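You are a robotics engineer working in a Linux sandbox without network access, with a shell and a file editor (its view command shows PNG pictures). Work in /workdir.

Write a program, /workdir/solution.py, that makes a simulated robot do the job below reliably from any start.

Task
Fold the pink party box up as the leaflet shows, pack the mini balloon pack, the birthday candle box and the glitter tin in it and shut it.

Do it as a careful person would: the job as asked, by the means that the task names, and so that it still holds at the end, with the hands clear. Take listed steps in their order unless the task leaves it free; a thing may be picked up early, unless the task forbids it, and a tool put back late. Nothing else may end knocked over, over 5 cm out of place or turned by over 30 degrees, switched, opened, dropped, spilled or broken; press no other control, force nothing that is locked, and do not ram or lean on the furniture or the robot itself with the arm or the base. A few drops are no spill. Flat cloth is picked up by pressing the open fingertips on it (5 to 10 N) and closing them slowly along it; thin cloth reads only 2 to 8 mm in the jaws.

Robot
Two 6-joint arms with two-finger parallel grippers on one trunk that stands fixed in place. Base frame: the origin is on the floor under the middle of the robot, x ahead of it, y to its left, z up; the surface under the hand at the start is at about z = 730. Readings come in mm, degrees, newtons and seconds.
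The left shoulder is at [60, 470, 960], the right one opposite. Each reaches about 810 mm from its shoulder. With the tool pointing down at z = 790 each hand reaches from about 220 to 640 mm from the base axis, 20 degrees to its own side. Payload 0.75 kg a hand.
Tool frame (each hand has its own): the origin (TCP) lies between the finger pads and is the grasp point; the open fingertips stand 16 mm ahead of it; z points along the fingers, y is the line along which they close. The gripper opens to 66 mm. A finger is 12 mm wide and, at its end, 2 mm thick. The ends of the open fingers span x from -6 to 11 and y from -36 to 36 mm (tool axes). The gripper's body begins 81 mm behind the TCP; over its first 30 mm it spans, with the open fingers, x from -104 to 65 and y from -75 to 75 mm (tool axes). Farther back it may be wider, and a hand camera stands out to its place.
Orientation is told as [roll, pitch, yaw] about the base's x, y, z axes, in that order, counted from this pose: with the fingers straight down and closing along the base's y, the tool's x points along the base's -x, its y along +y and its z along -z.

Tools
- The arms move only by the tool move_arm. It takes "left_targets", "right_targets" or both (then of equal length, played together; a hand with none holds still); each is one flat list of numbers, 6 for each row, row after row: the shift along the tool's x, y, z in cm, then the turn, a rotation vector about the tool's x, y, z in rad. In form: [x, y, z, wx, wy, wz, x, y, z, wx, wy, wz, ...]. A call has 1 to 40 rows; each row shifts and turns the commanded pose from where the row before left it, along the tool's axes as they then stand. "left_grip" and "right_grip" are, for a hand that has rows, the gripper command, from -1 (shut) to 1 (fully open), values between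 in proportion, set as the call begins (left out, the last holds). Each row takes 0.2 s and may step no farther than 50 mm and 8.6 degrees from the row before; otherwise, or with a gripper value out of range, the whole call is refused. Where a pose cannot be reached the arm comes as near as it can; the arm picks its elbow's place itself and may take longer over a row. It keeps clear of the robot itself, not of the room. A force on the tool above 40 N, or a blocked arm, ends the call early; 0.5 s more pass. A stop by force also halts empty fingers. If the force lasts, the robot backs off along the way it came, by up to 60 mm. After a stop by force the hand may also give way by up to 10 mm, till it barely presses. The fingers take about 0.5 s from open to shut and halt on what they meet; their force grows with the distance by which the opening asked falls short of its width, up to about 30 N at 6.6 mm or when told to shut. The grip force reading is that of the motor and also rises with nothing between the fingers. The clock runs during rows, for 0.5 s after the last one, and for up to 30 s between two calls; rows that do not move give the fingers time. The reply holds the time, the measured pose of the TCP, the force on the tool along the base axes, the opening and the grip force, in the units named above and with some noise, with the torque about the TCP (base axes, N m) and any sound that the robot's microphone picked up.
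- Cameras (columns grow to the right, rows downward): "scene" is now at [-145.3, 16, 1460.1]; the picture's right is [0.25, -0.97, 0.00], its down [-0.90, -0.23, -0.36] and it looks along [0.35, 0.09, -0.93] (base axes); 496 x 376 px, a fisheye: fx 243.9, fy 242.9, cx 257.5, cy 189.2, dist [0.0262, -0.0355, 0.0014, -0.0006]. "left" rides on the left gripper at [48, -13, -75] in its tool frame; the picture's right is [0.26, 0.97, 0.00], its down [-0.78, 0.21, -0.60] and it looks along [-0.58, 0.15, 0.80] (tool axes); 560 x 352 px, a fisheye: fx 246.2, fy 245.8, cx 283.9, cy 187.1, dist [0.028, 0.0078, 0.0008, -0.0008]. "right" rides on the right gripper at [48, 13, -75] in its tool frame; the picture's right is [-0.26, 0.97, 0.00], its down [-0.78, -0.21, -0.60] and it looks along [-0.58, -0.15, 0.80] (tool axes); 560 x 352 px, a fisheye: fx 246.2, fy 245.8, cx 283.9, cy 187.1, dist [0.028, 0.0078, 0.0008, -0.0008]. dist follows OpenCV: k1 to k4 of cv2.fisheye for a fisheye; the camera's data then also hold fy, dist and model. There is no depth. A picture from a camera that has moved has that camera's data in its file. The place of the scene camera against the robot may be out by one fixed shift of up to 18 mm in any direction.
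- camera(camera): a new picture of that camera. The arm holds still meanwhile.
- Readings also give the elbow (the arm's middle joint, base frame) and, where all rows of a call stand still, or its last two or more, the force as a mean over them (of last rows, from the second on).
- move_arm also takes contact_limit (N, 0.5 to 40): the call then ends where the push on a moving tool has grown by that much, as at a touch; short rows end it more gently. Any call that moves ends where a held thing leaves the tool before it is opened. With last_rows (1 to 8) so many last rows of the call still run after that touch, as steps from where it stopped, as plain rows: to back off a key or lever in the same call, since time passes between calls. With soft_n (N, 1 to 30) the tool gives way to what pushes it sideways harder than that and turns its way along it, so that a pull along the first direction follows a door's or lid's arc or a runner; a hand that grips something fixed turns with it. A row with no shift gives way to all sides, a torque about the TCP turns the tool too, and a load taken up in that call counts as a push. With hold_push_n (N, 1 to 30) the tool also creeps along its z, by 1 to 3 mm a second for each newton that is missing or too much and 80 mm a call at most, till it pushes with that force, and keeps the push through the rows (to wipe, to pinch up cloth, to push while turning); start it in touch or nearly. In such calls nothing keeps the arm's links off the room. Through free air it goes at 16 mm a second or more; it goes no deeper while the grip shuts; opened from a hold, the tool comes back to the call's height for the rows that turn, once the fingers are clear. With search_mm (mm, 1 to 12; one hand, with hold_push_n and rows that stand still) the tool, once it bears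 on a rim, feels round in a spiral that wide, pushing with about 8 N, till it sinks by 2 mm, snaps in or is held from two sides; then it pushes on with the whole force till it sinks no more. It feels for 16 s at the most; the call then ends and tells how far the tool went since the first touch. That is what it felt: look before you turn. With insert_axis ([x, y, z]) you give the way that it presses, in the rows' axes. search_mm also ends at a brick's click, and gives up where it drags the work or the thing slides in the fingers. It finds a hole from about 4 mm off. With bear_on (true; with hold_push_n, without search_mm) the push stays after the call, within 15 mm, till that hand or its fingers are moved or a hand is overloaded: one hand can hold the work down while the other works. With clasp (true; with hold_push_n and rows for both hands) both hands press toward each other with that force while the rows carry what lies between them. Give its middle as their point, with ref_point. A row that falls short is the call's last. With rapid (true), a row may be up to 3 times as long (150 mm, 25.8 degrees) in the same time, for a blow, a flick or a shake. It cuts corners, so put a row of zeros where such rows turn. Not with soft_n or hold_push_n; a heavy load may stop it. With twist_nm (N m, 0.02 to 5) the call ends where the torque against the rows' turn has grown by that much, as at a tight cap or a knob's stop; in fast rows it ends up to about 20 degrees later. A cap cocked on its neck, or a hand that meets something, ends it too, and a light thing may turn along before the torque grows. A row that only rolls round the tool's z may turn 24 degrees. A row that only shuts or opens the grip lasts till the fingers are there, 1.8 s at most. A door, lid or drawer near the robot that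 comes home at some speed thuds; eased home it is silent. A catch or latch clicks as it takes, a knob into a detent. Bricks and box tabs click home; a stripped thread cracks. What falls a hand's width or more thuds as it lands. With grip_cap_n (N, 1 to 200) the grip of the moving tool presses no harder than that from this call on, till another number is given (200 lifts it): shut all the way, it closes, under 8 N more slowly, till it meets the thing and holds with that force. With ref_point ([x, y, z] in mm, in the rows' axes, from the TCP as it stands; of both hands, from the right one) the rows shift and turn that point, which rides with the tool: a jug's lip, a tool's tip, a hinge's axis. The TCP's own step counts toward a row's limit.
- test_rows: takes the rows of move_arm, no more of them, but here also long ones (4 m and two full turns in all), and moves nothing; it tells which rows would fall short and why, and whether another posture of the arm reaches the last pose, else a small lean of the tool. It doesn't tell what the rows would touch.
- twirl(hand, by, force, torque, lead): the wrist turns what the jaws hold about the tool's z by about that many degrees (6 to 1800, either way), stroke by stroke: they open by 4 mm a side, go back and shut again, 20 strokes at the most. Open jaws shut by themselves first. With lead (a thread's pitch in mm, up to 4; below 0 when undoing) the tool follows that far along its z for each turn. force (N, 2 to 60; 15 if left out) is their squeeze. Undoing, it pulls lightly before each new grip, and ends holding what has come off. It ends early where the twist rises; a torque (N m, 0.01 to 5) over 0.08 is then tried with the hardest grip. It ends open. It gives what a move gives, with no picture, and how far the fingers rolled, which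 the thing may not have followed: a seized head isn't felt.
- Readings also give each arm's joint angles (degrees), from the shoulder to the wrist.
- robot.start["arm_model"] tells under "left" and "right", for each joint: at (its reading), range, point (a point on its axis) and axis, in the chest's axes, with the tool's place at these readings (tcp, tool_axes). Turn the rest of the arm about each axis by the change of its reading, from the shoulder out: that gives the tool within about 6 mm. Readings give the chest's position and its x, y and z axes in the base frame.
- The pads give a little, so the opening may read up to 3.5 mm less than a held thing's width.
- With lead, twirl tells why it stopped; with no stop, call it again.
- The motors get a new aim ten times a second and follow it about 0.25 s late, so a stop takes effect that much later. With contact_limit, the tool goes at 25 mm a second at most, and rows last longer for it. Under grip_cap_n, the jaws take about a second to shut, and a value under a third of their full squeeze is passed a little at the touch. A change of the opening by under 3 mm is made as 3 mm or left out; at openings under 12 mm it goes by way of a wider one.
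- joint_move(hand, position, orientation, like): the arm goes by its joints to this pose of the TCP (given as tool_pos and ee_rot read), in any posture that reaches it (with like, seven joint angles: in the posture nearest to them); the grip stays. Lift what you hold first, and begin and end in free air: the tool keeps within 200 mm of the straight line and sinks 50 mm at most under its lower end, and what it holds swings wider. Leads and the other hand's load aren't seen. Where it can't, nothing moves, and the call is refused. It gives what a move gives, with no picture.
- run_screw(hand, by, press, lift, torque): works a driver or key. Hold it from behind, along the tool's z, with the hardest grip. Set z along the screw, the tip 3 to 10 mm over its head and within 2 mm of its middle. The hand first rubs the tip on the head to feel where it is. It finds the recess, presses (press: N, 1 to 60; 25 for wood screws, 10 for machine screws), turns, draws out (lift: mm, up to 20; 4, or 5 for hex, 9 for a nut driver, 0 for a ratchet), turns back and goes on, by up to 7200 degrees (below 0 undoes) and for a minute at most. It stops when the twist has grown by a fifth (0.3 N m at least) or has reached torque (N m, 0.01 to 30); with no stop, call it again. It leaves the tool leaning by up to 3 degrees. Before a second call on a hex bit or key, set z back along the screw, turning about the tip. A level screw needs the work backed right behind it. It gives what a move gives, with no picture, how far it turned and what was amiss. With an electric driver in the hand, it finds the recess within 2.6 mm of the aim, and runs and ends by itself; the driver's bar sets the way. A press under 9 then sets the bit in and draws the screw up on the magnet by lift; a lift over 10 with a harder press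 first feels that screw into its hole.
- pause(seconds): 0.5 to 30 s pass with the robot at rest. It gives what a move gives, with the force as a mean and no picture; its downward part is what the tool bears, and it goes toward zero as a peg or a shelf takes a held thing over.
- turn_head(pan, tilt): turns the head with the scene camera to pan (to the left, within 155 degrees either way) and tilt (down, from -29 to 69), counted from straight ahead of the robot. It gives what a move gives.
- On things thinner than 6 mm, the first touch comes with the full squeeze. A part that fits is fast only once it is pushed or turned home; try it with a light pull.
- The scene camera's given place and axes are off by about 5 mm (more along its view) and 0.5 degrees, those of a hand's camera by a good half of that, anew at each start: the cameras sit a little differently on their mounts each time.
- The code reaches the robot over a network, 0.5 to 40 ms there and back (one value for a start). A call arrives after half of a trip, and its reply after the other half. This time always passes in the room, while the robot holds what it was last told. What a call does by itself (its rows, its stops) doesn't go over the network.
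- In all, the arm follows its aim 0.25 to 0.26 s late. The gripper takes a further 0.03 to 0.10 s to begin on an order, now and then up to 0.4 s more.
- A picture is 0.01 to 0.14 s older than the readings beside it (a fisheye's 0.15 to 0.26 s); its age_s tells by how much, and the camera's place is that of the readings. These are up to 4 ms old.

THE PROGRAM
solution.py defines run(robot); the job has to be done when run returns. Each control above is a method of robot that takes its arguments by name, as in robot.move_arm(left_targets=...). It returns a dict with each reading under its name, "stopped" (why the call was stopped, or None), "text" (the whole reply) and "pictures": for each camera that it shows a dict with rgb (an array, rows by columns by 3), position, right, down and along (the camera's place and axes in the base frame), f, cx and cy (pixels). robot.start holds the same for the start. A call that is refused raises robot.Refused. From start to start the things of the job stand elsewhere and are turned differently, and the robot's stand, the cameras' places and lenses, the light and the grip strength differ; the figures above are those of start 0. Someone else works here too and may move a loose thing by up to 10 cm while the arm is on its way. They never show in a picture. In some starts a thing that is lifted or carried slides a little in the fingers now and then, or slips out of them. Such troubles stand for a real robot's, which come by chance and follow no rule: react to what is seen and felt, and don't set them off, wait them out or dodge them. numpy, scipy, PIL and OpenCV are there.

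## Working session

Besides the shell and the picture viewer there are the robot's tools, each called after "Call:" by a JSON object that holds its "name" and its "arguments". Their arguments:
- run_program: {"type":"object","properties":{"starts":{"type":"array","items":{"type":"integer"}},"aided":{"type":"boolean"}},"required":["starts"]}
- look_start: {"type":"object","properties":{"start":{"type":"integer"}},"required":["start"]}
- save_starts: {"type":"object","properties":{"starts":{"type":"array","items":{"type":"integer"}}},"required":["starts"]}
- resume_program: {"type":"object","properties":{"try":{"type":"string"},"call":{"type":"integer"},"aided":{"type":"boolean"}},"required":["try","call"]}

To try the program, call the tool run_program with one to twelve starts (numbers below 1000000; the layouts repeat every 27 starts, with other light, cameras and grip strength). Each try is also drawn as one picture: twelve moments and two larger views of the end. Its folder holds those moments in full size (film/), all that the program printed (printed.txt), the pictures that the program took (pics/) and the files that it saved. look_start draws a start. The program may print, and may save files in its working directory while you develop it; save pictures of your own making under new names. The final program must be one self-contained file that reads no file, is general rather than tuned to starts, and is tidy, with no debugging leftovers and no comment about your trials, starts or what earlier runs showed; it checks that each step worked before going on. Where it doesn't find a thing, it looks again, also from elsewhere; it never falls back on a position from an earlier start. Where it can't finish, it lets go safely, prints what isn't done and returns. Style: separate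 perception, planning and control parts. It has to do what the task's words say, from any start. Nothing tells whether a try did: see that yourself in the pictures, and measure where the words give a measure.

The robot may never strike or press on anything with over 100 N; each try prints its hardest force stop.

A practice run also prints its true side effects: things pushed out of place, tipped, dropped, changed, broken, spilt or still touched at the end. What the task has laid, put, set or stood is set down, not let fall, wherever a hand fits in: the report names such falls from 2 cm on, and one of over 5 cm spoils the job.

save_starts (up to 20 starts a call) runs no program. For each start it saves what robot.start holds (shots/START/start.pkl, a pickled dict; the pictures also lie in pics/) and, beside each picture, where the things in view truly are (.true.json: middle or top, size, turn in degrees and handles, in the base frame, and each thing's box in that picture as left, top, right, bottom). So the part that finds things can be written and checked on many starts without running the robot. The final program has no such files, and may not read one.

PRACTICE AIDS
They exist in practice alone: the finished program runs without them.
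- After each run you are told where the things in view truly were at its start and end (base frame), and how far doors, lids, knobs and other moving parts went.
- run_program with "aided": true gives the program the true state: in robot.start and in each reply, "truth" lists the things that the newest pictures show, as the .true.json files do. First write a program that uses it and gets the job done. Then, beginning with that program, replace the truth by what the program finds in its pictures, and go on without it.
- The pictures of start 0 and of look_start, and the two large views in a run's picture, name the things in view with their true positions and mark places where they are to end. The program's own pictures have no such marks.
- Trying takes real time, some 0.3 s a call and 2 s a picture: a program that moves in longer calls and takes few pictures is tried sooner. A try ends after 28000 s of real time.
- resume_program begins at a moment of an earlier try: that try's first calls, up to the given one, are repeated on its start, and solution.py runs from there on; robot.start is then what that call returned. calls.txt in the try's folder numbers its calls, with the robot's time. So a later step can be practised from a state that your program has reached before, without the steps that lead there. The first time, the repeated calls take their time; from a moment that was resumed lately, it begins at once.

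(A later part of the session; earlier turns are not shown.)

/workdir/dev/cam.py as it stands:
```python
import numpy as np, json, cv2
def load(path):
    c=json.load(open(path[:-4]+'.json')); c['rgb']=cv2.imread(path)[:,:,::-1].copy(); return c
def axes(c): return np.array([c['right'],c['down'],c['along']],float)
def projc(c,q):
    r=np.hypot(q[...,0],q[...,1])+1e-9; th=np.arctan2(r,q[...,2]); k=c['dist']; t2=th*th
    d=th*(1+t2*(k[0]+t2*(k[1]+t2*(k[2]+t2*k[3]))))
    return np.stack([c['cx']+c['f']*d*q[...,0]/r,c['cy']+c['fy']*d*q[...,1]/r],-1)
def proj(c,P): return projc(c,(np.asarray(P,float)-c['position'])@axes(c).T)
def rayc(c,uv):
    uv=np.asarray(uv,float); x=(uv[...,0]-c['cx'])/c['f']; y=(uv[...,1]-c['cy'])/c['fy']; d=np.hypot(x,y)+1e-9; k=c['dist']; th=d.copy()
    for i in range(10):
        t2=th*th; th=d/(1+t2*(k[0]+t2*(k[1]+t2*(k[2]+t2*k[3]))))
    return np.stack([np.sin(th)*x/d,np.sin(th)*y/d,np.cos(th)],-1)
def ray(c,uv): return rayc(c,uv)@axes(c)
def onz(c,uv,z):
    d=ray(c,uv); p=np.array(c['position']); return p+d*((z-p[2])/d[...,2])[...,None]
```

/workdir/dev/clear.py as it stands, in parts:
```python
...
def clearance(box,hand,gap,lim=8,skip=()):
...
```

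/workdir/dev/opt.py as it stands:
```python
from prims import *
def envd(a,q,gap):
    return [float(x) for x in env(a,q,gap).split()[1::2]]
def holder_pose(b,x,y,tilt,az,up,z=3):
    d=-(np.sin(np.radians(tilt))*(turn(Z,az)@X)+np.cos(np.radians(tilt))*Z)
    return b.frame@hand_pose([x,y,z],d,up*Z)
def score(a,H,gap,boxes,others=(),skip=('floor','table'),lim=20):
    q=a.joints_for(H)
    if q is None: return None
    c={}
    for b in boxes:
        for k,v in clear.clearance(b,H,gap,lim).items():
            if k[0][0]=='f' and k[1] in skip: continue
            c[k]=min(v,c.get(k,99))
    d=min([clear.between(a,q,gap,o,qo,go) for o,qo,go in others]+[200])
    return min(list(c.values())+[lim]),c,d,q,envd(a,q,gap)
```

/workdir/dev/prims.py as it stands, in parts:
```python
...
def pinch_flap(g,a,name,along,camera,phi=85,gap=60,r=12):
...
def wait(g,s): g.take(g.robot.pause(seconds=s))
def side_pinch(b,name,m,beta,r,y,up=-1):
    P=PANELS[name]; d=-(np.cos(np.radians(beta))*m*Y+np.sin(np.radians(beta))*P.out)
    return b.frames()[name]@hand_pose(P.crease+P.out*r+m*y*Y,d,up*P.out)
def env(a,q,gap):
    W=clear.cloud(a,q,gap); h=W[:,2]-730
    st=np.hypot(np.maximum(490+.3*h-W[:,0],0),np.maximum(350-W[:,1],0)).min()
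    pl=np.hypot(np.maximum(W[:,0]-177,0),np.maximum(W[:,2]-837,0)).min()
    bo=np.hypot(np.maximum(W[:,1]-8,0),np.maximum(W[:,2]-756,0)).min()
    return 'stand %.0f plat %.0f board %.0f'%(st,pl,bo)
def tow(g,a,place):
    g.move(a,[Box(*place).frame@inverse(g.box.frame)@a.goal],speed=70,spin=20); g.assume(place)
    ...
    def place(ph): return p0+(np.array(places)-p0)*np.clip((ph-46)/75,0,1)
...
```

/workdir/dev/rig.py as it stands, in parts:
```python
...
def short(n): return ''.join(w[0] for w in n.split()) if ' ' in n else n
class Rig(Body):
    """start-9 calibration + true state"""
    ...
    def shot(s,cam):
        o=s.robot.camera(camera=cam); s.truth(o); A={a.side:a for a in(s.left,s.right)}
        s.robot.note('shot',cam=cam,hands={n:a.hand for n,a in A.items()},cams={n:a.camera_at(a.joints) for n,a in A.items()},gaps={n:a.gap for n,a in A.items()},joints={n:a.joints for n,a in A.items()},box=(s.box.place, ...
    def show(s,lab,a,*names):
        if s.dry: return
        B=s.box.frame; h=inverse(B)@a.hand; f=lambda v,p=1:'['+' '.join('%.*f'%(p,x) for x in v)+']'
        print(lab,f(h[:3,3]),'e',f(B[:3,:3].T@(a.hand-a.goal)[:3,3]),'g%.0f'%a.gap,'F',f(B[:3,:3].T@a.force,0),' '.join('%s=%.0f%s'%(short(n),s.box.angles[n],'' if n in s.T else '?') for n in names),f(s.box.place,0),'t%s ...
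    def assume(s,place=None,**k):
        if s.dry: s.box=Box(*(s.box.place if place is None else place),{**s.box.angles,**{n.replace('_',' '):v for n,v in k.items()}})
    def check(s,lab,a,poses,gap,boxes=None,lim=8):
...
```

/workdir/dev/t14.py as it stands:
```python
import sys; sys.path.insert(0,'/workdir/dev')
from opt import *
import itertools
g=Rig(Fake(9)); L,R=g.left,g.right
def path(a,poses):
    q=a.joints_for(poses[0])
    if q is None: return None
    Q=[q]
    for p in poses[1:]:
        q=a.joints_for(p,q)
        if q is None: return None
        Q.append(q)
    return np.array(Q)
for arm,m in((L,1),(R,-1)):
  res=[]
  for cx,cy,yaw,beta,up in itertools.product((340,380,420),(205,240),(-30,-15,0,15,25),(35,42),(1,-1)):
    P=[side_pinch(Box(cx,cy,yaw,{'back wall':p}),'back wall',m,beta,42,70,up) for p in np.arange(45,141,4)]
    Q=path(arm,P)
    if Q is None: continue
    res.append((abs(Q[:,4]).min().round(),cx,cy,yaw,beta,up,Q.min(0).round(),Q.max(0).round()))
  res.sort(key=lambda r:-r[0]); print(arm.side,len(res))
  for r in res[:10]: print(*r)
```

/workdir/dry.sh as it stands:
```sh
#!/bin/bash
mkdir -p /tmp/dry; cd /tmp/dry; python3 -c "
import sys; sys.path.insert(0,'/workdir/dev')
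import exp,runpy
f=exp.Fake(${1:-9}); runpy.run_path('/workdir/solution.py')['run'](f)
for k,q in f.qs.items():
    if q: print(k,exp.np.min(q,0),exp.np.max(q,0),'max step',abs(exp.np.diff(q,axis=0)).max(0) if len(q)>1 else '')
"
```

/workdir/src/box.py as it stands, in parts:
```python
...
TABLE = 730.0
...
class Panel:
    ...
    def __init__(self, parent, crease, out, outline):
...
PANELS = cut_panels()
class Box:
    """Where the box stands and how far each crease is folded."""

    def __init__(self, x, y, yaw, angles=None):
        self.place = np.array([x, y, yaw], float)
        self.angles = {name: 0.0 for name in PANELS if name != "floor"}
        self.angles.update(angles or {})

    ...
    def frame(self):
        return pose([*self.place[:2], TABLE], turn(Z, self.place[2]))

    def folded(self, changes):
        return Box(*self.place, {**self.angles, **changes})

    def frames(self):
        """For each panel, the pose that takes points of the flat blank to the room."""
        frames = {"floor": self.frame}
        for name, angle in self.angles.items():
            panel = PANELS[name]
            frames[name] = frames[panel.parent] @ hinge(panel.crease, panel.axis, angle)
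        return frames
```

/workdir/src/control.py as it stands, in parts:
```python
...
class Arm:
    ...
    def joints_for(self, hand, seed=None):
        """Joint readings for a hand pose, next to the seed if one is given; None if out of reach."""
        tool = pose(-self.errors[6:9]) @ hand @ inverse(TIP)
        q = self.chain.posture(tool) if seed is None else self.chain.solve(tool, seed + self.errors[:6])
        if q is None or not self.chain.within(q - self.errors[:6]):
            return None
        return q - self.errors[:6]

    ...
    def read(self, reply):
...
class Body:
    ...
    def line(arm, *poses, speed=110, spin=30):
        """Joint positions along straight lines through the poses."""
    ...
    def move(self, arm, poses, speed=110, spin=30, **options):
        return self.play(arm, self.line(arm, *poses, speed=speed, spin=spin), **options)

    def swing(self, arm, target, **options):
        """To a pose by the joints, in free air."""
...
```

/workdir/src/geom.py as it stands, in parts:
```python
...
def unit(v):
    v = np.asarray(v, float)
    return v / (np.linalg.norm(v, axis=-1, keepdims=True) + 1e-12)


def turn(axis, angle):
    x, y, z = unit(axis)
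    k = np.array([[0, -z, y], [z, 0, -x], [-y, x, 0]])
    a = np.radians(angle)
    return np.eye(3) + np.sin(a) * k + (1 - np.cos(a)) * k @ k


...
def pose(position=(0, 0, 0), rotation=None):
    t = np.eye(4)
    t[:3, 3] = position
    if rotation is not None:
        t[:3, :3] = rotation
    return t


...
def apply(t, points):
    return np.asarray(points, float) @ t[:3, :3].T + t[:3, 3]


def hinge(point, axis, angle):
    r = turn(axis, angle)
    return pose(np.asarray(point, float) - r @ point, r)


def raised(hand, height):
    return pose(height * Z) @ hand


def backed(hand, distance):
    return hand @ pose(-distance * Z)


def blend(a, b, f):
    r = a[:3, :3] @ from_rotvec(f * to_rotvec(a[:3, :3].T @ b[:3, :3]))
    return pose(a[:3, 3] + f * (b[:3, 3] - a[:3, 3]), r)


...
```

```bash
cd /workdir; cat > dev/t15.py <<'E'
exec(open('dev/t14.py').read().split('for arm,m')[0])
res=[]
for cx,cy,yaw,beta,up,y in itertools.product((370,400,430),(170,205),(0,12,25),(50,60,70,80),(1,-1),(45,)):
    b=Box(cx,cy,yaw,{'front wall':82}); H=side_pinch(b,'front wall',-1,beta,30,y,up)
    c=apply(b.frame,PANELS['front wall'].crease); ax=b.frame[:3,1]
    P=[hinge(c,ax,-p)@H for p in np.arange(0,41,4)]
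    Q=path(R,P)
    if Q is None: continue
    res.append((abs(Q[:,4]).min().round(),cx,cy,yaw,beta,up,Q.min(0).round(),Q.max(0).round(),apply(P[-1],[0,0,-216]).round()))
res.sort(key=lambda r:-r[0]); print(len(res))
for r in res[:30]: print(*r)
E
python3 dev/t15.py
```

```text
26
39.0 370 170 0 70 -1 [ 67.  57.  48. -69.  39. -28.] [81. 60. 66.  1. 51. 28.] [145.  51. 887.]
38.0 400 170 0 70 -1 [ 64.  58.  40. -69.  38. -31.] [77. 65. 63.  2. 55. 24.] [175.  51. 887.]
28.0 370 205 0 60 -1 [ 66.  59.  47. -79.  28. -33.] [79. 62. 64.  7. 41. 34.] [157.  52. 877.]
28.0 400 205 0 60 -1 [ 64.  61.  39. -77.  28. -36.] [76. 67. 61.  9. 46. 31.] [187.  52. 877.]
25.0 370 170 12 70 -1 [ 64.  52.  50. -86.  25. -47.] [76. 60. 79.  8. 51. 35.] [175.   7. 887.]
24.0 400 170 12 70 -1 [ 61.  54.  41. -85.  24. -49.] [73. 64. 77.  8. 56. 31.] [205.   7. 887.]
22.0 370 170 0 60 -1 [ 65.  52.  63. -90.  22. -38.] [79. 56. 77. 11. 33. 47.] [157.  17. 877.]
22.0 400 170 0 60 -1 [ 62.  54.  57. -90.  22. -41.] [75. 58. 75. 12. 37. 45.] [187.  17. 877.]
21.0 430 170 0 60 -1 [ 59.  56.  50. -89.  21. -44.] [72. 61. 71. 13. 41. 41.] [217.  17. 877.]
21.0 430 170 25 50 1 [ 49.  55.  42.  42.  21. -29.] [ 55.  68.  83. 133.  55.  88.] [329. -80. 862.]
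20.0 400 170 25 50 1 [ 52.  52.  53.  45.  20. -37.] [ 58.  62.  88. 144.  49.  85.] [299. -80. 862.]
19.0 370 170 25 50 1 [ 54.  50.  62.  47.  19. -45.] [ 61.  58.  93. 153.  44.  82.] [269. -80. 862.]
16.0 370 205 25 50 1 [ 56.  54.  48.  42.  16. -41.] [ 63.  65.  84. 151.  48.  92.] [269. -45. 862.]
15.0 370 205 12 60 -1 [  63.   55.   46. -103.   15.  -55.] [75. 63. 76. 18. 45. 49.] [194.  11. 877.]
11.0 370 170 25 70 -1 [  60.   49.   46. -116.   11.  -65.] [70. 62. 88. 14. 56. 53.] [217. -33. 887.]
11.0 370 205 0 50 -1 [  65.   56.   61. -109.   11.  -51.] [77. 59. 74. 26. 26. 63.] [173.  21. 862.]
11.0 400 205 0 50 -1 [  62.   58.   54. -109.   11.  -53.] [74. 61. 71. 26. 29. 61.] [203.  21. 862.]
11.0 430 205 0 50 -1 [  59.   60.   46. -108.   11.  -54.] [71. 65. 67. 25. 34. 58.] [233.  21. 862.]
10.0 370 170 12 60 -1 [  61.   50.   62. -119.   10.  -61.] [73. 55. 87. 22. 38. 66.] [194. -24. 877.]
10.0 400 170 25 70 -1 [  58.   51.   35. -116.   10.  -67.] [67. 67. 84. 14. 62. 50.] [247. -33. 887.]
9.0 400 170 12 60 -1 [  59.   51.   55. -121.    9.  -62.] [70. 59. 84. 22. 42. 65.] [224. -24. 877.]
9.0 430 170 12 60 -1 [  56.   53.   46. -121.    9.  -64.] [67. 63. 80. 22. 48. 63.] [254. -24. 877.]
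6.0 370 170 0 50 -1 [  63.   50.   73. -122.    6.  -64.] [76. 54. 85. 36. 28. 77.] [173. -14. 862.]
6.0 400 170 0 50 -1 [  60.   52.   68. -124.    6.  -65.] [73. 55. 82. 35. 26. 76.] [203. -14. 862.]
6.0 430 170 0 50 -1 [  58.   54.   61. -126.    6.  -65.] [69. 58. 79. 34. 28. 76.] [233. -14. 862.]
2.0 370 205 25 60 -1 [ 59.  53.  37.  19. -10. -99.] [ 68.  67.  82.  36.  55. -72.] [242. -24. 877.]
```

```bash
cd /workdir; python3 - <<'E'
s=open('src/box.py').read()
s=s.replace('''    def __init__(self, x, y, yaw, angles=None):
        self.place = np.array([x, y, yaw], float)
''','''    def __init__(self, x, y, yaw, angles=None, pitch=0.0):
        self.place = np.array([x, y, yaw], float)
        self.pitch = pitch
''')
s=s.replace('''        return pose([*self.place[:2], TABLE], turn(Z, self.place[2]))
''','''        front = PANELS["front wall"]
        return pose([*self.place[:2], TABLE], turn(Z, self.place[2])) @ hinge(front.crease, front.axis, -self.pitch)
''')
s=s.replace("return Box(*self.place, {**self.angles, **changes})","return Box(*self.place, {**self.angles, **changes}, self.pitch)")
open('src/box.py','w').write(s)
E
cat > dev/t16.py <<'E'
exec(open('dev/t14.py').read().split('for arm,m')[0])
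print(PANELS['front wall'].axis, Box(0,0,0,pitch=20).frames()['lid'][:3,:3]@X)
for place in((400,205,0),(385,205,0),(400,205,8)):
 for pitch in(0,20,28,35):
  b=Box(*place,{'front wall':82},pitch); H=side_pinch(b,'front wall',-1,58,28,48,-1)
  s=score(R,H,60 if pitch==0 else 3,[b],skip=('front wall',)); print(place,pitch,'R',clear.fmt(s[1]),s[3].round(),s[4],apply(H,[0,0,-216]).round())
  if pitch:
    for k in(0,40,80):
      G=backed(side_pinch(b,'back wall',1,40,40,68,1),k); t=score(L,G,50,[b],[(R,s[3],3)],skip=())
      print('    L',k,t and (clear.fmt(t[1]),round(t[2]),t[3].round(),t[4]))
E
python3 dev/t16.py
```

```text
[ 0.  1. -0.] [0.9 0.  0.3]
(400, 205, 0) 0 R  [ 63.  64.  44.  11.  41. -39.] [228.0, 79.0, 65.0] [319.  43. 941.]
(400, 205, 0) 20 R f-/rfe:3 f+/rfe:3 [ 70.  60.  59. -29.  24.  -9.] [250.0, 39.0, 56.0] [249.  43. 918.]
    L 0 None
    L 40 None
    L 80 None
(400, 205, 0) 28 R f-/rfe:3 f+/rfe:3 f+/table:20 [ 72.  60.  62. -54.  24.  12.] [252.0, 28.0, 51.0] [224.  43. 902.]
    L 0 ('cam/llw:1 rail/llw:7 motor/llw:18 rail/table:19', 182, array([  3.,  62.,  66.,  56., 101., 107.]), [0.0, 250.0, 262.0])
    L 40 None
    L 80 None
(400, 205, 0) 35 R f-/rfe:3 f+/rfe:3 rail/platform:13 motor/platform:16 f+/table:17 rail/table:19 [ 74.  61.  64. -73.  26.  28.] [254.0, 21.0, 46.0] [204.  43. 886.]
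    L 0 ('cam/llw:1 rail/llw:7 motor/llw:18', 182, array([  3.,  55.,  74.,  54.,  96., 100.]), [0.0, 269.0, 264.0])
    L 40 ('', 200, array([ -0.,  57.,  67.,  53., 102., 103.]), [0.0, 265.0, 297.0])
    L 80 ('', 200, array([ -4.,  59.,  58.,  52., 108., 106.]), [0.0, 258.0, 330.0])
(385, 205, 0) 0 R  [ 65.  62.  49.  11.  38. -38.] [237.0, 64.0, 65.0] [304.  43. 941.]
(385, 205, 0) 20 R f-/rfe:3 f+/rfe:3 rail/platform:16 [ 71.  59.  61. -32.  24.  -5.] [260.0, 24.0, 56.0] [234.  43. 918.]
    L 0 None
    L 40 None
    L 80 None
(385, 205, 0) 28 R f-/rfe:3 f+/rfe:3 rail/platform:5 f+/table:20 [ 74.  59.  64. -56.  24.  16.] [262.0, 13.0, 51.0] [209.  43. 902.]
    L 0 ('cam/llw:1 rail/llw:7 motor/llw:18 rail/table:19', 182, array([  3.,  60.,  71.,  55.,  99., 104.]), [0.0, 257.0, 262.0])
    L 40 ('', 200, array([ -0.,  62.,  64.,  54., 105., 107.]), [0.0, 252.0, 294.0])
    L 80 None
(385, 205, 0) 35 R rail/platform:-2 f-/rfe:3 f+/rfe:3 motor/platform:6 d405/platform:11 f+/table:17 rail/table:19 [ 76.  60.  66. -75.  27.  31.] [264.0, 6.0, 46.0] [189.  43. 886.]
    L 0 ('cam/llw:1 rail/llw:7 motor/llw:18', 182, array([ 3., 53., 79., 54., 94., 98.]), [0.0, 256.0, 264.0])
    L 40 ('', 200, array([ -0.,  54.,  73.,  52., 100., 100.]), [0.0, 272.0, 297.0])
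    L 80 ('', 200, array([ -4.,  56.,  65.,  51., 105., 103.]), [0.0, 266.0, 330.0])
(400, 205, 8) 0 R  [ 61.  65.  43.  19.  44. -53.] [227.0, 92.0, 59.0] [343.  33. 941.]
(400, 205, 8) 20 R f-/rfe:3 f+/rfe:3 [ 67.  58.  63. -12.  19. -33.] [252.0, 53.0, 46.0] [273.  23. 918.]
    L 0 None
    L 40 None
    L 80 None
(400, 205, 8) 28 R f-/rfe:3 f+/rfe:3 f+/table:20 [ 69.  57.  68. -49.  15.   0.] [255.0, 43.0, 40.0] [249.  20. 902.]
    L 0 ('cam/llw:1 rail/llw:7 motor/llw:18 rail/table:19', 182, array([  0.,  57.,  79.,  59.,  94., 103.]), [0.0, 251.0, 274.0])
    L 40 ('', 200, array([ -3.,  58.,  73.,  56.,  99., 106.]), [0.0, 262.0, 309.0])
    L 80 ('', 200, array([ -7.,  60.,  65.,  55., 104., 108.]), [0.0, 256.0, 343.0])
(400, 205, 8) 35 R f-/rfe:3 f+/rfe:3 f+/table:17 rail/table:19 [ 71.  58.  71. -84.  17.  33.] [256.0, 35.0, 34.0] [229.  17. 886.]
    L 0 ('cam/llw:1 rail/llw:7 motor/llw:18', 182, array([ 1., 50., 86., 58., 89., 97.]), [0.0, 241.0, 275.0])
    L 40 ('', 200, array([-3., 50., 81., 55., 94., 99.]), [0.0, 258.0, 310.0])
    L 80 ('', 200, array([ -7.,  52.,  75.,  53.,  99., 102.]), [0.0, 275.0, 346.0])
```

```bash
cd /workdir; python3 - <<'E'
s=open('src/box.py').read()
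s=s.replace("angles=None, pitch=0.0):","angles=None, pitch=0.0, height=0.0):").replace("        self.pitch = pitch\n","        self.pitch, self.height = pitch, height\n")
s=s.replace("pose([*self.place[:2], TABLE], turn","pose([*self.place[:2], TABLE + self.height], turn").replace("**changes}, self.pitch)","**changes}, self.pitch, self.height)")
open('src/box.py','w').write(s)
E
cat > dev/t16.py <<'E'
exec(open('dev/t14.py').read().split('for arm,m')[0])
res=[]
b0=Box(360,205,0,{'front wall':82})
for beta,up in((58,-1),(62,-1),(50,1),(55,1)):
 H0=side_pinch(b0,'front wall',-1,beta,28,48,up); s=score(R,H0,60,[b0],skip=('front wall',)); print(beta,up,s and (clear.fmt(s[1]),s[3].round(),s[4]))
 if not s: continue
 for cx,cy,yaw,pitch,h in itertools.product((360,400),(100,150,200),(0,12,25),(15,25,35),(40,80)):
  b=Box(cx,cy,yaw,{'front wall':82},pitch,h); H=side_pinch(b,'front wall',-1,beta,28,48,up)
  Q=path(R,[blend(H0,H,f) for f in np.linspace(0,1,6)])
  if Q is None: continue
  G=[backed(side_pinch(b,'back wall',1,40,40,68,1),k) for k in(0,70)]; QL=path(L,G)
  if QL is None: continue
  e=envd(R,Q[-1],3); f=np.min([envd(L,q,60) for q in QL],0)
  res.append((min(abs(Q[:,4]).min(),e[1],f[0],3*(70-QL[:,1].max()),3*(70-Q[1:,1].max())+10).round(),beta,up,cx,cy,yaw,pitch,h,Q[-1].round(),QL[1].round(),e,f))
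res.sort(key=lambda r:-r[0])
for r in res[:14]: print(*r)
E
python3 dev/t16.py
```

```text
58 -1 ('', array([ 67.,  60.,  54.,  10.,  35., -35.]), [253.0, 40.0, 65.0])Traceback (most recent call last):
  File "/workdir/dev/t16.py", line 14, in <module>
    res.append((min(abs(Q[:,4]).min(),e[1],f[0],3*(70-QL[:,1].max()),3*(70-Q[1:,1].max())+10).round(),beta,up,cx,cy,yaw,pitch,h,Q[-1].round(),QL[1].round(),e,f))
                ^^^^^^^^^^^^^^^^^^^^^^^^^^^^^^^^^^^^^^^^^^^^^^^^^^^^^^^^^^^^^^^^^^^^^^^^^^^^^^^^^^^
AttributeError: 'float' object has no attribute 'round'
```

```bash
cd /workdir; sed -i 's/res.append((min(\(.*\))+10).round(),/res.append((round(min(\1)+10)),/' dev/t16.py; python3 dev/t16.py
```

```text
58 -1 ('', array([ 67.,  60.,  54.,  10.,  35., -35.]), [253.0, 40.0, 65.0])
62 -1 ('', array([ 68.,  62.,  48.,   5.,  42., -31.]), [252.0, 40.0, 73.0])
50 1 ('', array([ 65.,  57.,  65.,  28.,  22., 126.]), [252.0, 40.0, 19.0])
55 1 ('', array([ 66.,  58.,  60.,  15.,  29., 139.]), [252.0, 40.0, 32.0])
20 62 -1 360 200 25 25 80 [ 66.  43.  75.   7.  20. -66.] [-14.  33. 108.  61.  91. 102.] [299.0, 59.0, 104.0] [ 40. 149. 304.]
18 58 -1 360 200 25 25 80 [ 64.  43.  77.  23.  18. -83.] [-14.  33. 108.  61.  91. 102.] [299.0, 61.0, 100.0] [ 40. 149. 304.]
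18 50 1 360 200 25 25 80 [61. 44. 80. 63. 19. 56.] [-14.  33. 108.  61.  91. 102.] [298.0, 72.0, 82.0] [ 40. 149. 304.]
17 55 1 360 200 25 25 80 [63. 43. 79. 40. 17. 79.] [-14.  33. 108.  61.  91. 102.] [299.0, 68.0, 88.0] [ 40. 149. 304.]
16 62 -1 360 200 25 25 40 [ 66.  48.  76.   9.  16. -69.] [-14.  39. 107.  61.  89.  97.] [291.0, 45.0, 67.0] [ 28. 140. 295.]
16 50 1 360 100 25 25 80 [ 54.  31. 105.  95.  22.  17.] [  1.  31. 111.  72.  83. 104.] [379.0, 72.0, 77.0] [ 40. 149. 211.]
16 50 1 360 150 25 25 80 [58. 37. 94. 82. 19. 33.] [ -7.  32. 110.  66.  87. 103.] [337.0, 72.0, 81.0] [ 40. 149. 257.]
16 50 1 360 200 25 25 40 [61. 48. 80. 77. 17. 41.] [-14.  39. 107.  61.  89.  97.] [290.0, 67.0, 42.0] [ 28. 140. 295.]
15 50 1 360 100 25 25 40 [ 54.  37. 105. 109.  23.   2.] [  1.  38. 110.  73.  81.  99.] [372.0, 67.0, 38.0] [ 28. 140. 197.]
15 50 1 360 150 25 25 40 [58. 42. 93. 97. 19. 18.] [ -7.  38. 109.  67.  85.  98.] [330.0, 67.0, 41.0] [ 28. 140. 246.]
15 55 1 360 150 25 25 80 [60. 36. 93. 64. 15. 53.] [ -7.  32. 110.  66.  87. 103.] [337.0, 68.0, 87.0] [ 40. 149. 257.]
14 58 -1 360 200 25 25 40 [ 64.  48.  77.  31.  14. -92.] [-14.  39. 107.  61.  89.  97.] [291.0, 49.0, 62.0] [ 28. 140. 295.]
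14 62 -1 360 150 25 25 80 [ 63.  36.  90.  18.  14. -80.] [ -7.  32. 110.  66.  87. 103.] [337.0, 59.0, 96.0] [ 40. 149. 257.]
14 55 1 360 100 25 25 80 [ 57.  30. 104.  85.  16.  28.] [  1.  31. 111.  72.  83. 104.] [378.0, 68.0, 78.0] [ 40. 149. 211.]
```

```bash
cd /workdir; cat >> dev/prims.py <<'E'

def envs(g,lab,a,poses,gap):
    if not g.dry: return
    E=[[float(x) for x in env(a,a.joints_for(h),gap).split()[1::2]] for h in poses if a.joints_for(h) is not None]
    print('   env',lab,np.min(E,0))
def back2(g,top=138):
    L,R=g.left,g.right; n='back wall'; b=g.box
    def grip(b): return side_pinch(b,'front wall',-1,62,28,48,-1)
    H=grip(b); g.check('R',R,[H,backed(H,70)],60)
    g.swing(R,raised(backed(H,70),30),gap=60); g.move(R,[backed(H,70),H]); g.show('R by',R,'front wall')
    g.grip(R,0,still=4,grip_cap_n=200); g.show('R pinch',R,'front wall')
    A=dict(b.angles); up=Box(360,185,25,A,25,70)
    g.move(R,[grip(Box(*b.place,A,10,40)),grip(up)]); g.show('R up',R,'front wall',n,'lid')
    def at(b): return side_pinch(b,n,1,40,40,66,1)
    up=Box(360,185,25,A,20,70); G=at(up)
    if g.dry: g.box=up
    g.check('L',L,[G,backed(G,40),backed(G,80)],66); envs(g,'L',L,[G,backed(G,80)],66)
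    g.swing(L,raised(backed(G,80),40),gap=66); g.move(L,[backed(G,80),G]); g.shot('scene'); rel(g,L,n)
    g.grip(L,0,still=4,grip_cap_n=200); rel(g,L,n)
    g.move(R,[R.goal,R.goal,R.goal,backed(R.goal,70)],gap=60); g.swing(R,pose([330,-120,960],FINGERS_DOWN)); rel(g,L,n)
    P=(355,205,8)
    S=[Box(*P,{**A,n:ph},th,h) for ph,th,h in((0,45,20),(0,50,0),(25,33,0),(50,17,0),(70,2,0),(90,2,0),(110,2,0),(125,2,0),(top,2,0))]
    g.check('fold',L,[at(s) for s in S],3,S); envs(g,'fold',L,[at(s) for s in S],3)
    for i in(1,3,5,7,8):
        g.move(L,[at(s) for s in S[:i+1][(0 if i==1 else j+1):]]); j=i; rel(g,L,n)
    wait(g,8); g.shot('scene'); rel(g,L,n)
    g.move(L,[at(Box(*P,{n:p},1)) for p in(125,110,95,84)]); E=L.goal; rel(g,L,n)
    g.move(L,[E,E,backed(E,70)],gap=50)
    if g.dry: g.box=Box(*P,{**A,n:82})
    g.shot('scene'); g.show('off',L,n,'front wall','left back ear','left lid wing','lid')
def rel(g,a,n):
    if g.dry: return
    t=g.T.get(n); h=a.hand; s=''
    if t:
        ax=unit(t['axis']); d=np.array(t['centre'])-t['pivot']; out=unit(d-ax*(d@ax)); Rm=np.column_stack([out,-ax,np.cross(out,-ax)])
        s='tip in %s %s abs %.0f'%(n,((h[:3,3]-t['pivot'])@Rm).round(),np.degrees(np.arctan2(out[2],out@np.cross(Z,ax))))+' pivot %s'%t['pivot']
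    print(s,'g%.1f'%a.gap,'F',a.force.round(),{short(k):round(g.box.angles[k]) for k in(n,'front wall','left back ear','lid')},'t',g.T.get('box',{}).get('tilt'))
E
cat > solution.py <<'E'
import sys,time; sys.path.insert(0,'/workdir/dev')
from prims import *
def run(robot):
    g=Rig(robot); L,R=g.left,g.right; g.shot('scene'); n='front wall'; g.assume((356,207,24),**{n:60})
    at=pinch_flap(g,L,n,30,Y,r=20)
    g.move(L,[at(x) for x in np.linspace(85,140,8)[1:]],spin=35); wait(g,8); g.show('over',L,n,'back wall')
    g.move(L,[at(x) for x in np.linspace(140,85,8)[1:]],spin=35); tow(g,L,(360,205,0))
    g.move(L,[L.goal,L.goal,backed(L.goal,70)],gap=50); g.assume(**{n:81})
    g.swing(L,pose([380,400,960],FINGERS_DOWN)); g.shot('scene'); g.show('off',L,n,'back wall')
    back2(g)
E
./dry.sh
```

```text
pf  | arms 242 | q [ 52.  23. 122.  -8.  32. -10.] [ 52.  23. 122.  -8.  32. -10.]
R  | arms 180 | q [ 67.  48.  49.   4.  40. -31.] [ 68.  62.  64.   4.  42. -30.]
L cam/llw:1 rail/llw:5 | arms 184 | q [-13.  39. 104.  62.  85. 100.] [ -3.  39. 111.  71.  93. 104.]
   env L [ 20. 149. 283.]
fold rail/table:-3 rail/lfe:-0 f+/bw:-0 f-/bw:-0 f+/lbe:1 f-/lbe:1 f+/lid:1 f-/lid:1 cam/llw:1 f+/llw:1 f-/llw:1 rail/liw:3 rail/lwt:5 rail/llw:5 d405/table:7 | arms 373 | q [  2.  29. 108.  58.  46. -68.] [ 15.  43. 150. 149.  80.  86.]
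   env fold [ 23.  19. 261.]
left [-13.3  -4.8  87.1  -8.4  27.7 -68.5] [ 52.   47.  150.7 149.2  95.4 108.5] max step [3.1 4.1 5.3 7.3 6.3 9.1]
right [ 51.3  13.8  48.3 -12.4  15.1 -70.6] [71.6 62.6 94.3  9.5 94.3 51. ] max step [1.8 5.4 4.9 8.3 3.5 6.7]
```

```bash
cd /workdir; cat > dev/t17.py <<'E'
exec(open('dev/t14.py').read().split('for arm,m')[0])
res=[]
for beta,r,y,up in itertools.product((30,34,38,42),(40,46),(68,74,80),(1,-1)):
    b=Box(355,205,8,{'front wall':82,'back wall':134},1); H=side_pinch(b,'back wall',1,beta,r,y,up)
    c={k:v for k,v in clear.clearance(b,H,3,20).items() if k[0][0]!='f'}
    res.append((round(min(c.values())),beta,r,y,up,clear.fmt(c)))
res.sort(key=lambda r:-r[0])
for r in res[:12]: print(*r)
E
python3 dev/t17.py
```

```text
12 38 46 80 -1 rail/table:12 rail/lfe:15 rail/llw:16 rail/liw:18
11 42 40 80 -1 rail/lfe:11 rail/llw:11 rail/table:12 rail/liw:17 rail/lwt:20 motor/llw:20
11 42 46 80 -1 rail/llw:11 rail/lfe:14 rail/table:16
10 38 46 74 -1 rail/llw:10 rail/lfe:11 rail/table:12 rail/liw:18 rail/lwt:19
9 42 46 80 1 cam/llw:9 rail/table:11 rail/lfe:14 rail/liw:17 rail/llw:17 d405/table:17
8 34 46 74 -1 rail/table:8 rail/lfe:12 rail/liw:12 cam/liw:15 rail/llw:15 rail/lwt:16 cam/table:19 rail/low:19
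8 34 46 80 -1 rail/table:8 rail/liw:12 cam/liw:15 rail/lfe:17 cam/table:19
8 38 40 80 -1 rail/table:8 rail/lfe:12 rail/liw:12 cam/liw:16 rail/llw:16 rail/lwt:18
7 34 46 68 -1 rail/lfe:7 rail/table:8 rail/llw:9 rail/liw:12 rail/lwt:13 rail/low:14 cam/liw:15 cam/table:19
7 38 40 74 -1 rail/lfe:7 rail/table:8 rail/llw:10 rail/liw:12 rail/lwt:14 cam/liw:16 rail/low:17 motor/llw:19
7 38 46 74 1 cam/llw:7 rail/table:7 d405/table:10 rail/liw:11 rail/lfe:11 rail/llw:16 rail/lwt:17
7 38 46 80 1 rail/table:7 d405/table:10 rail/liw:11 cam/llw:12 rail/lfe:15
```

```bash
cd /workdir; sed -i 's/side_pinch(b,n,1,40,40,66,1)/side_pinch(b,n,1,41,45,71,1)/; s/def back2(g,top=138)/def back2(g,top=134)/; s/P=(355,205,8)/P=(362,205,6)/' dev/prims.py; ./dry.sh
```

```text
pf  | arms 242 | q [ 52.  23. 122.  -8.  32. -10.] [ 52.  23. 122.  -8.  32. -10.]
R  | arms 180 | q [ 67.  48.  49.   4.  40. -31.] [ 68.  62.  64.   4.  42. -30.]
L cam/llw:3 | arms 191 | q [-13.  39. 102.  61.  86. 101.] [ -3.  40. 109.  69.  94. 105.]
   env L [ 15. 155. 289.]
fold f+/bw:-0 f-/bw:-0 f+/lbe:1 f-/lbe:1 f+/lid:1 f-/lid:1 f+/llw:1 f-/llw:1 cam/llw:3 rail/lfe:7 | arms 376 | q [  2.  28. 103.  55.  46. -62.] [ 12.  38. 149. 143.  83.  88.]
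   env fold [ 11.  43. 266.]
left [-13.7  -4.8  87.1  -8.4  27.7 -66.1] [ 52.   47.  149.6 142.8  96.8 109.5] max step [3.1 3.9 5.7 7.3 6.3 9.1]
right [ 51.3  13.8  48.3 -12.4  15.1 -70.6] [71.6 62.6 94.3  9.5 94.3 51. ] max step [1.8 5.4 4.9 8.3 3.5 6.7]
```

Call:
{"name": "resume_program", "arguments": {"try": "runs/035_start9", "call": 29, "aided": true}}

```text
start 9: the program ran to its end; ended at 126 s after 33 calls; force stops 0; side effects: none; picture: runs/039_start9/film.png
truly, at the start (base frame, mm): pink party box middle [358.0, 220.0, 731.0], turned -92.0 degrees; mini balloon pack middle [347.0, -141.0, 747.0], turned 90.0 degrees; pink party box inside top [362.0, 220.0, 733.0], turned -92.0 degrees; birthday candle box middle [517.0, -151.0, 747.0], turned 83.0 degrees; glitter tin middle [432.0, -146.0, 747.0], turned 86.0 degrees; pink party box back wall middle [437.0, 218.0, 731.0], turned to -0.0 degrees (shut 90.0, open 0.0); pink party box right back ear middle [433.0, 116.0, 731.0], turned to 0.0 degrees (shut 90.0, open 0.0); pink party box front wall middle [280.0, 222.0, 731.0], turned to 0.0 degrees (shut 90.0, open 0.0); pink party box right outer wall middle [355.0, 109.0, 731.0], turned to -0.0 degrees (shut 90.0, open 0.0); pink party box left back ear middle [439.0, 320.0, 731.0], turned to 0.0 degrees (shut 90.0, open 0.0); pink party box left outer wall middle [362.0, 331.0, 731.0], turned to -0.0 degrees (shut 90.0, open 0.0); pink party box lid middle [515.0, 215.0, 731.0], turned to -0.0 degrees (shut 90.0, open 0.0); pink party box right wall top middle [354.0, 78.0, 731.0], turned to -0.0 degrees (shut 90.0, open 0.0); pink party box right front ear middle [278.0, 120.0, 731.0], turned to -0.0 degrees (shut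 90.0, open 0.0); pink party box left wall top middle [362.0, 362.0, 731.0], turned to -0.0 degrees (shut 90.0, open 0.0); pink party box right lid wing middle [513.0, 124.0, 731.0], turned to 0.0 degrees (shut 90.0, open 0.0)
truly, at the end (base frame, mm): pink party box middle [359.0, 183.0, 732.0], turned -64.0 degrees; mini balloon pack middle [347.0, -141.0, 747.0], turned 90.0 degrees; pink party box inside top [362.0, 185.0, 733.0], turned -64.0 degrees; birthday candle box middle [517.0, -151.0, 747.0], turned 83.0 degrees; glitter tin middle [432.0, -146.0, 747.0], turned 86.0 degrees; pink party box left back ear middle [385.0, 309.0, 732.0], turned to 0.4 degrees (shut 90.0, open 0.0); pink party box left lid wing middle [461.0, 334.0, 732.0], turned to 0.2 degrees (shut 90.0, open 0.0); pink party box left wall top middle [298.0, 311.0, 732.0], turned to -0.1 degrees (shut 90.0, open 0.0); pink party box left outer wall middle [311.0, 283.0, 732.0], turned to 0.1 degrees (shut 90.0, open 0.0); pink party box left inner wall middle [285.0, 338.0, 732.0], turned to -0.1 degrees (shut 90.0, open 0.0); pink party box back wall middle [430.0, 217.0, 732.0], turned to -0.5 degrees (shut 90.0, open 0.0); pink party box lid middle [500.0, 251.0, 731.0], turned to 0.3 degrees (shut 90.0, open 0.0); pink party box left front ear middle [258.0, 248.0, 755.0], turned to -1.2 degrees (shut 90.0, open 0.0); pink party box tuck flap middle [566.0, 282.0, 732.0], turned to 0.5 degrees (shut 90.0, open 0.0); pink party box front wall middle [302.0, 156.0, 756.0], turned to 64.9 degrees (shut 90.0, open 0.0); pink party box right lid wing middle [540.0, 168.0, 732.0], turned to 0.3 degrees (shut 90.0, open 0.0)
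truly, parts that move: pink party box back wall turns from 90 (shut) to 0 (open) degrees: -0 at the start, -0.5 to 0.9 on the way, -0.5 at the end; pink party box right back ear turns from 90 (shut) to 0 (open) degrees: 0 at the start, 0 to 0.4 on the way, 0.4 at the end; pink party box front wall turns from 90 (shut) to 0 (open) degrees: 0 at the start, 0 to 137.7 on the way, 64.9 at the end; pink party box right outer wall turns from 90 (shut) to 0 (open) degrees: -0 at the start, -0 to 0.5 on the way, 0.4 at the end; pink party box left back ear turns from 90 (shut) to 0 (open) degrees: 0 at the start, 0 to 0.5 on the way, 0.4 at the end; pink party box left outer wall turns from 90 (shut) to 0 (open) degrees: -0 at the start, -0 to 0.5 on the way, 0.1 at the end; pink party box lid turns from 90 (shut) to 0 (open) degrees: -0 at the start, -0 to 0.3 on the way, 0.3 at the end; pink party box right wall top turns from 90 (shut) to 0 (open) degrees: -0 at the start, -0.1 to -0 on the way, -0 at the end
by [-54.8 31.0 21.3] e [1.0 1.0 -0.1] g60 F [1 -2 3] fw=60 [356 207 24] t0
pinch [-54.4 31.5 22.5] e [2.4 0.2 0.1] g2 F [1 -5 1] fw=84 [357 206 24] t0
over [-36.6 31.2 17.2] e [0.5 -2.3 2.3] g2 F [-5 5 5] fw=138 bw=1 [356 203 24] t1
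off [19.7 195.7 229.2] e [0.3 -0.7 -0.8] g50 F [1 -1 -6] fw=81 bw=-0 [359 204 -0] t0
R by [-56.0 -50.4 28.3] e [-0.4 -2.5 -0.9] g60 F [-6 -19 4] fw=81 [359 204 -0] t0
R pinch [-56.8 -50.1 28.7] e [-0.4 -1.5 -0.5] g2 F [-4 -13 3] fw=81 [360 204 -0] t0
R up [-67.7 -49.9 92.2] e [0.5 -1.0 -2.5] g2 F [11 11 -6] fw=52 bw=-0 lid=-0? [361 186 25] t4
tip in back wall [28. 73. 66.] abs -6 pivot [407.0, 207.0, 792.0] g65.7 F [4. 1. 2.] {'bw': 0, 'fw': 52, 'lbe': 0, 'lid': 0} t 5
tip in back wall [30. 72. 64.] abs -4 pivot [407.0, 207.0, 792.0] g0.0 F [-0.  0.  3.] {'bw': 0, 'fw': 52, 'lbe': 0, 'lid': 0} t 5
tip in back wall [ 38.  72. 122.] abs 0 pivot [405.0, 205.0, 732.0] g0.0 F [-1.  0.  1.] {'bw': 0, 'fw': 65, 'lbe': 0, 'lid': 0} t 0
tip in back wall [ 26.  73. 115.] abs 0 pivot [405.0, 205.0, 732.0] g0.0 F [ 9. -0. -5.] {'bw': 0, 'fw': 65, 'lbe': 0, 'lid': 0} t 0
tip in back wall [43. 63. 72.] abs 0 pivot [405.0, 205.0, 732.0] g0.0 F [ 2. -0.  3.] {'bw': 0, 'fw': 65, 'lbe': 0, 'lid': 0} t 0
tip in back wall [30. 68. 47.] abs 0 pivot [405.0, 205.0, 732.0] g0.0 F [ 7.  1. -7.] {'bw': 0, 'fw': 65, 'lbe': 0, 'lid': 0} t 0
tip in back wall [ 8. 77. 40.] abs 0 pivot [405.0, 205.0, 732.0] g0.0 F [ 4. -0.  4.] {'bw': 0, 'fw': 65, 'lbe': 0, 'lid': 0} t 0
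tip in back wall [ 3. 80. 36.] abs 0 pivot [405.0, 205.0, 732.0] g0.0 F [4. 1. 3.] {'bw': 0, 'fw': 65, 'lbe': 0, 'lid': 0} t 0
tip in back wall [ 2. 80. 35.] abs 0 pivot [405.0, 205.0, 732.0] g0.0 F [4. 1. 4.] {'bw': 0, 'fw': 65, 'lbe': 0, 'lid': 0} t 0
tip in back wall [36. 66. 47.] abs 0 pivot [405.0, 205.0, 732.0] g0.0 F [-6. -1.  3.] {'bw': 0, 'fw': 65, 'lbe': 0, 'lid': 0} t 0
off [108.5 115.1 94.2] e [-1.3 -0.2 0.3] g50 F [5 -2 -7] bw=-0 fw=65 lbe=0 llw=0 lid=0 [359 183 26] t0
```

```bash
cd /workdir
python3 - <<'E'
s=open('src/box.py').read()
s=s.replace("angles=None, pitch=0.0, height=0.0):","angles=None, pitch=0.0):").replace("        self.pitch, self.height = pitch, height\n","        self.pitch = pitch\n")
s=s.replace("TABLE + self.height], turn","TABLE], turn").replace("**changes}, self.pitch, self.height)","**changes}, self.pitch)")
s=s.replace('''        front = PANELS["front wall"]
''','''        back = PANELS["back wall"]
''').replace("hinge(front.crease, front.axis, -self.pitch)","hinge(back.crease, back.axis, -self.pitch)")
open('src/box.py','w').write(s)
E
cat > dev/t18.py <<'E'
exec(open('dev/t14.py').read().split('for arm,m')[0])
def rolled(place,th,f=78): return Box(*place,{'front wall':f,'back wall':th},th)
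print(rolled((0,0,0),60).frames()['lid'][:3,:3]@X)
for place in((340,205,0),(350,205,10),(360,205,-8)):
  for beta in(90,75,60):
   for up in(1,-1):
    P=[side_pinch(rolled(place,t),'front wall',1,beta,22,30,up) for t in range(0,86,5)]
    Q=path(L,P[:1]); n=0
    for k in range(1,len(P)+1):
        q=path(L,P[:k])
        if q is None: break
        Q=q;n=k
    if n: print(place,beta,up,'max',5*(n-1),Q[0].round(),Q[-1].round(),envd(L,Q[-1],3),clear.fmt({k:v for k,v in clear.clearance(rolled(place,5*(n-1)),P[n-1],3,15).items() if k[0][0]!='f'}))
res=[]
place=(345,205,0); b=rolled(place,78); ql=L.joints_for(side_pinch(b,'front wall',1,70,22,30,1))
for x,y,tilt,az,up in itertools.product((78,86),(-68,),(35,42,50),(-90,-75,-60),(1,-1)):
    H=holder_pose(Box(*place),x,y,tilt,az,up); s=score(R,H,0,[rolled(place,t) for t in(0,78)],[(L,ql,3)] if ql is not None else [],skip=('back wall','table','right back ear','lid'))
    if s: res.append((round(s[0]),x,y,tilt,az,up,clear.fmt(s[1]),round(s[2]),s[3].round()))
res.sort(key=lambda r:-r[0])
for r in res[:10]: print(*r)
E
python3 dev/t18.py
```

```text
[1. 0. 0.]
(340, 205, 0) 90 1 max 75 [ 54.  18. 133. -25.  22. 163.] [ 24.  59.  55.  27. 122. 114.] [9.0, 207.0, 193.0] 
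(340, 205, 0) 90 -1 max 75 [ 54.  18. 133. -25.  22. -16.] [ 24.  59.  55.  27. 122. -66.] [61.0, 207.0, 174.0] 
(340, 205, 0) 75 1 max 85 [ 45.  15. 143.  38.   2.  93.] [ 18.  64.  52.  42. 124. 120.] [0.0, 225.0, 212.0] 
(340, 205, 0) 75 -1 max 80 [ 46.  15. 142.  28.   2. -76.] [ 19.  59.  59.  39. 118. -63.] [19.0, 215.0, 196.0] 
(340, 205, 0) 60 1 max 85 [ 35.  18. 148. 128.  21.  -7.] [ 13.  58.  68.  49. 113. 117.] [0.0, 224.0, 237.0] 
(350, 205, 10) 90 1 max 80 [ 55.  20. 129. -24.  26. 173.] [ 20.  61.  54.  35. 122. 120.] [0.0, 220.0, 212.0] 
(350, 205, 10) 90 -1 max 80 [ 55.  20. 129. -24.  26.  -7.] [ 20.  61.  54.  35. 122. -60.] [24.0, 219.0, 190.0] 
(350, 205, 10) 75 1 max 85 [ 49.  16. 140. -29.   3. 173.] [ 14.  60.  63.  45. 117. 120.] [0.0, 229.0, 240.0] 
(350, 205, 10) 75 -1 max 85 [ 49.  16. 139. -27.   4.  -8.] [ 14.  60.  61.  45. 117. -59.] [0.0, 228.0, 219.0] 
(350, 205, 10) 60 1 max 85 [ 41.  18. 148. 150.  19. -14.] [  9.  53.  77.  52. 106. 116.] [0.0, 228.0, 248.0] 
(350, 205, 10) 60 -1 max 0 [ 42.  18. 148. 150.  18. 167.] [ 42.  18. 148. 150.  18. 167.] [194.0, 8.0, 214.0] rail/platform:-0
(360, 205, -8) 90 1 max 65 [ 48.  18. 132. -21.  20. 147.] [ 28.  56.  56.  19. 116. 108.] [22.0, 210.0, 188.0] 
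(360, 205, -8) 90 -1 max 65 [ 48.  18. 132. -21.  20. -33.] [ 28.  56.  56.  19. 116. -72.] [77.0, 211.0, 174.0] 
(360, 205, -8) 75 1 max 75 [ 38.  17. 139.  51.   8.  66.] [ 21.  63.  49.  34. 122. 114.] [0.0, 230.0, 203.0] 
(360, 205, -8) 75 -1 max 75 [  39.   17.  139.   48.    8. -109.] [ 22.  63.  48.  34. 123. -65.] [43.0, 230.0, 186.0] 
(360, 205, -8) 60 1 max 85 [ 27.  20. 143. 101.  23.   6.] [ 16.  68.  46.  49. 124. 123.] [0.0, 227.0, 216.0] 
(360, 205, -8) 60 -1 max 80 [  28.   20.  143.  101.   23. -173.] [ 17.  63.  54.  46. 118. -62.] [0.0, 238.0, 207.0] 
```

```bash
cd /workdir; cat dev/rect.py dev/sheet.py; python3 - <<'E'
import sys; sys.path.insert(0,'dev')
from cam import *
ims=[]
for n in range(27):
    c=load('shots/%d/pics/000_scene.png'%n); s=0.28
    xs=np.arange(760,100,-1/s); ys=np.arange(620,-330,-1/s)
    P=np.stack([*np.meshgrid(xs,ys,indexing='ij'),np.full((len(xs),len(ys)),730.)],-1); uv=proj(c,P).astype(np.float32)
    im=cv2.remap(c['rgb'],uv[...,0],uv[...,1],cv2.INTER_LINEAR).copy()
    f=lambda x,y:(int((620-y)*s),int((760-x)*s))
    cv2.line(im,f(490,620),f(490,350),(0,255,0)); cv2.line(im,f(490,350),f(760,350),(0,255,0)); cv2.line(im,f(100,8),f(760,8),(0,255,255))
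    cv2.putText(im,str(n),(2,14),0,.5,(255,255,0),1); ims.append(im)
ims+=[ims[0]*0]*3
cv2.imwrite('v/a.png',np.vstack([np.hstack(ims[i:i+5]) for i in range(0,30,5)])[:,:,::-1])
E
```

```text
import sys;sys.path.insert(0,'/workdir/dev')
from cam import *
def rect(c,cen,yaw,z=733,s=3,X=(-130,280),Y=(-220,220)):
    xs=np.arange(X[1],X[0],-1/s); ys=np.arange(Y[1],Y[0],-1/s)
    Yg,Xg=np.meshgrid(ys,xs); a=np.radians(yaw)
    P=np.stack([cen[0]+np.cos(a)*Xg-np.sin(a)*Yg,cen[1]+np.sin(a)*Xg+np.cos(a)*Yg,Xg*0+z],-1)
    uv=proj(c,P).astype(np.float32)
    return cv2.remap(c['rgb'],uv[...,0],uv[...,1],cv2.INTER_CUBIC)
if __name__=='__main__':
    a=rect(load('runs/003_start0/pics/009_left.png'),(308,209),-8,s=1.7)
    b=rect(load('runs/003_start0/pics/011_left.png'),(308,209),-8,s=1.7)
    cv2.imwrite('v/a.png',np.hstack([a,b])[:,:,::-1])
import sys,glob,cv2,numpy as np
run=sys.argv[1] if len(sys.argv)>1 and sys.argv[1]!='-' else sorted(glob.glob('/workdir/runs/*'))[-1]
cam=sys.argv[2] if len(sys.argv)>2 else '*'
fs=[f for f in sorted(glob.glob(run+'/pics/*_%s.png'%cam)) if not f.split('/')[-1].startswith('000')]
if len(sys.argv)>3: fs=eval('fs[%s]'%sys.argv[3]) if ':' in sys.argv[3] else [fs[int(i)] for i in sys.argv[3].split(',')]
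cols=int(sys.argv[4]) if len(sys.argv)>4 else 3; sc=float(sys.argv[5]) if len(sys.argv)>5 else 0.8
ims=[]
for f in fs:
    im=cv2.imread(f)
    if 'scene' in f: im=cv2.resize(im[60:236,110:390],(560,352),interpolation=cv2.INTER_CUBIC)
    else: im=im[::-1,::-1].copy()
    im=cv2.resize(im,None,fx=sc,fy=sc,interpolation=cv2.INTER_AREA if sc<1 else cv2.INTER_CUBIC); cv2.putText(im,f.split('/')[-1][:5],(5,15),0,0.5,(0,255,255),1); ims.append(im)
while len(ims)%cols: ims.append(ims[0]*0)
cv2.imwrite('/workdir/v/a.png',np.vstack([np.hstack(ims[i:i+cols]) for i in range(0,len(ims),cols)]))
```

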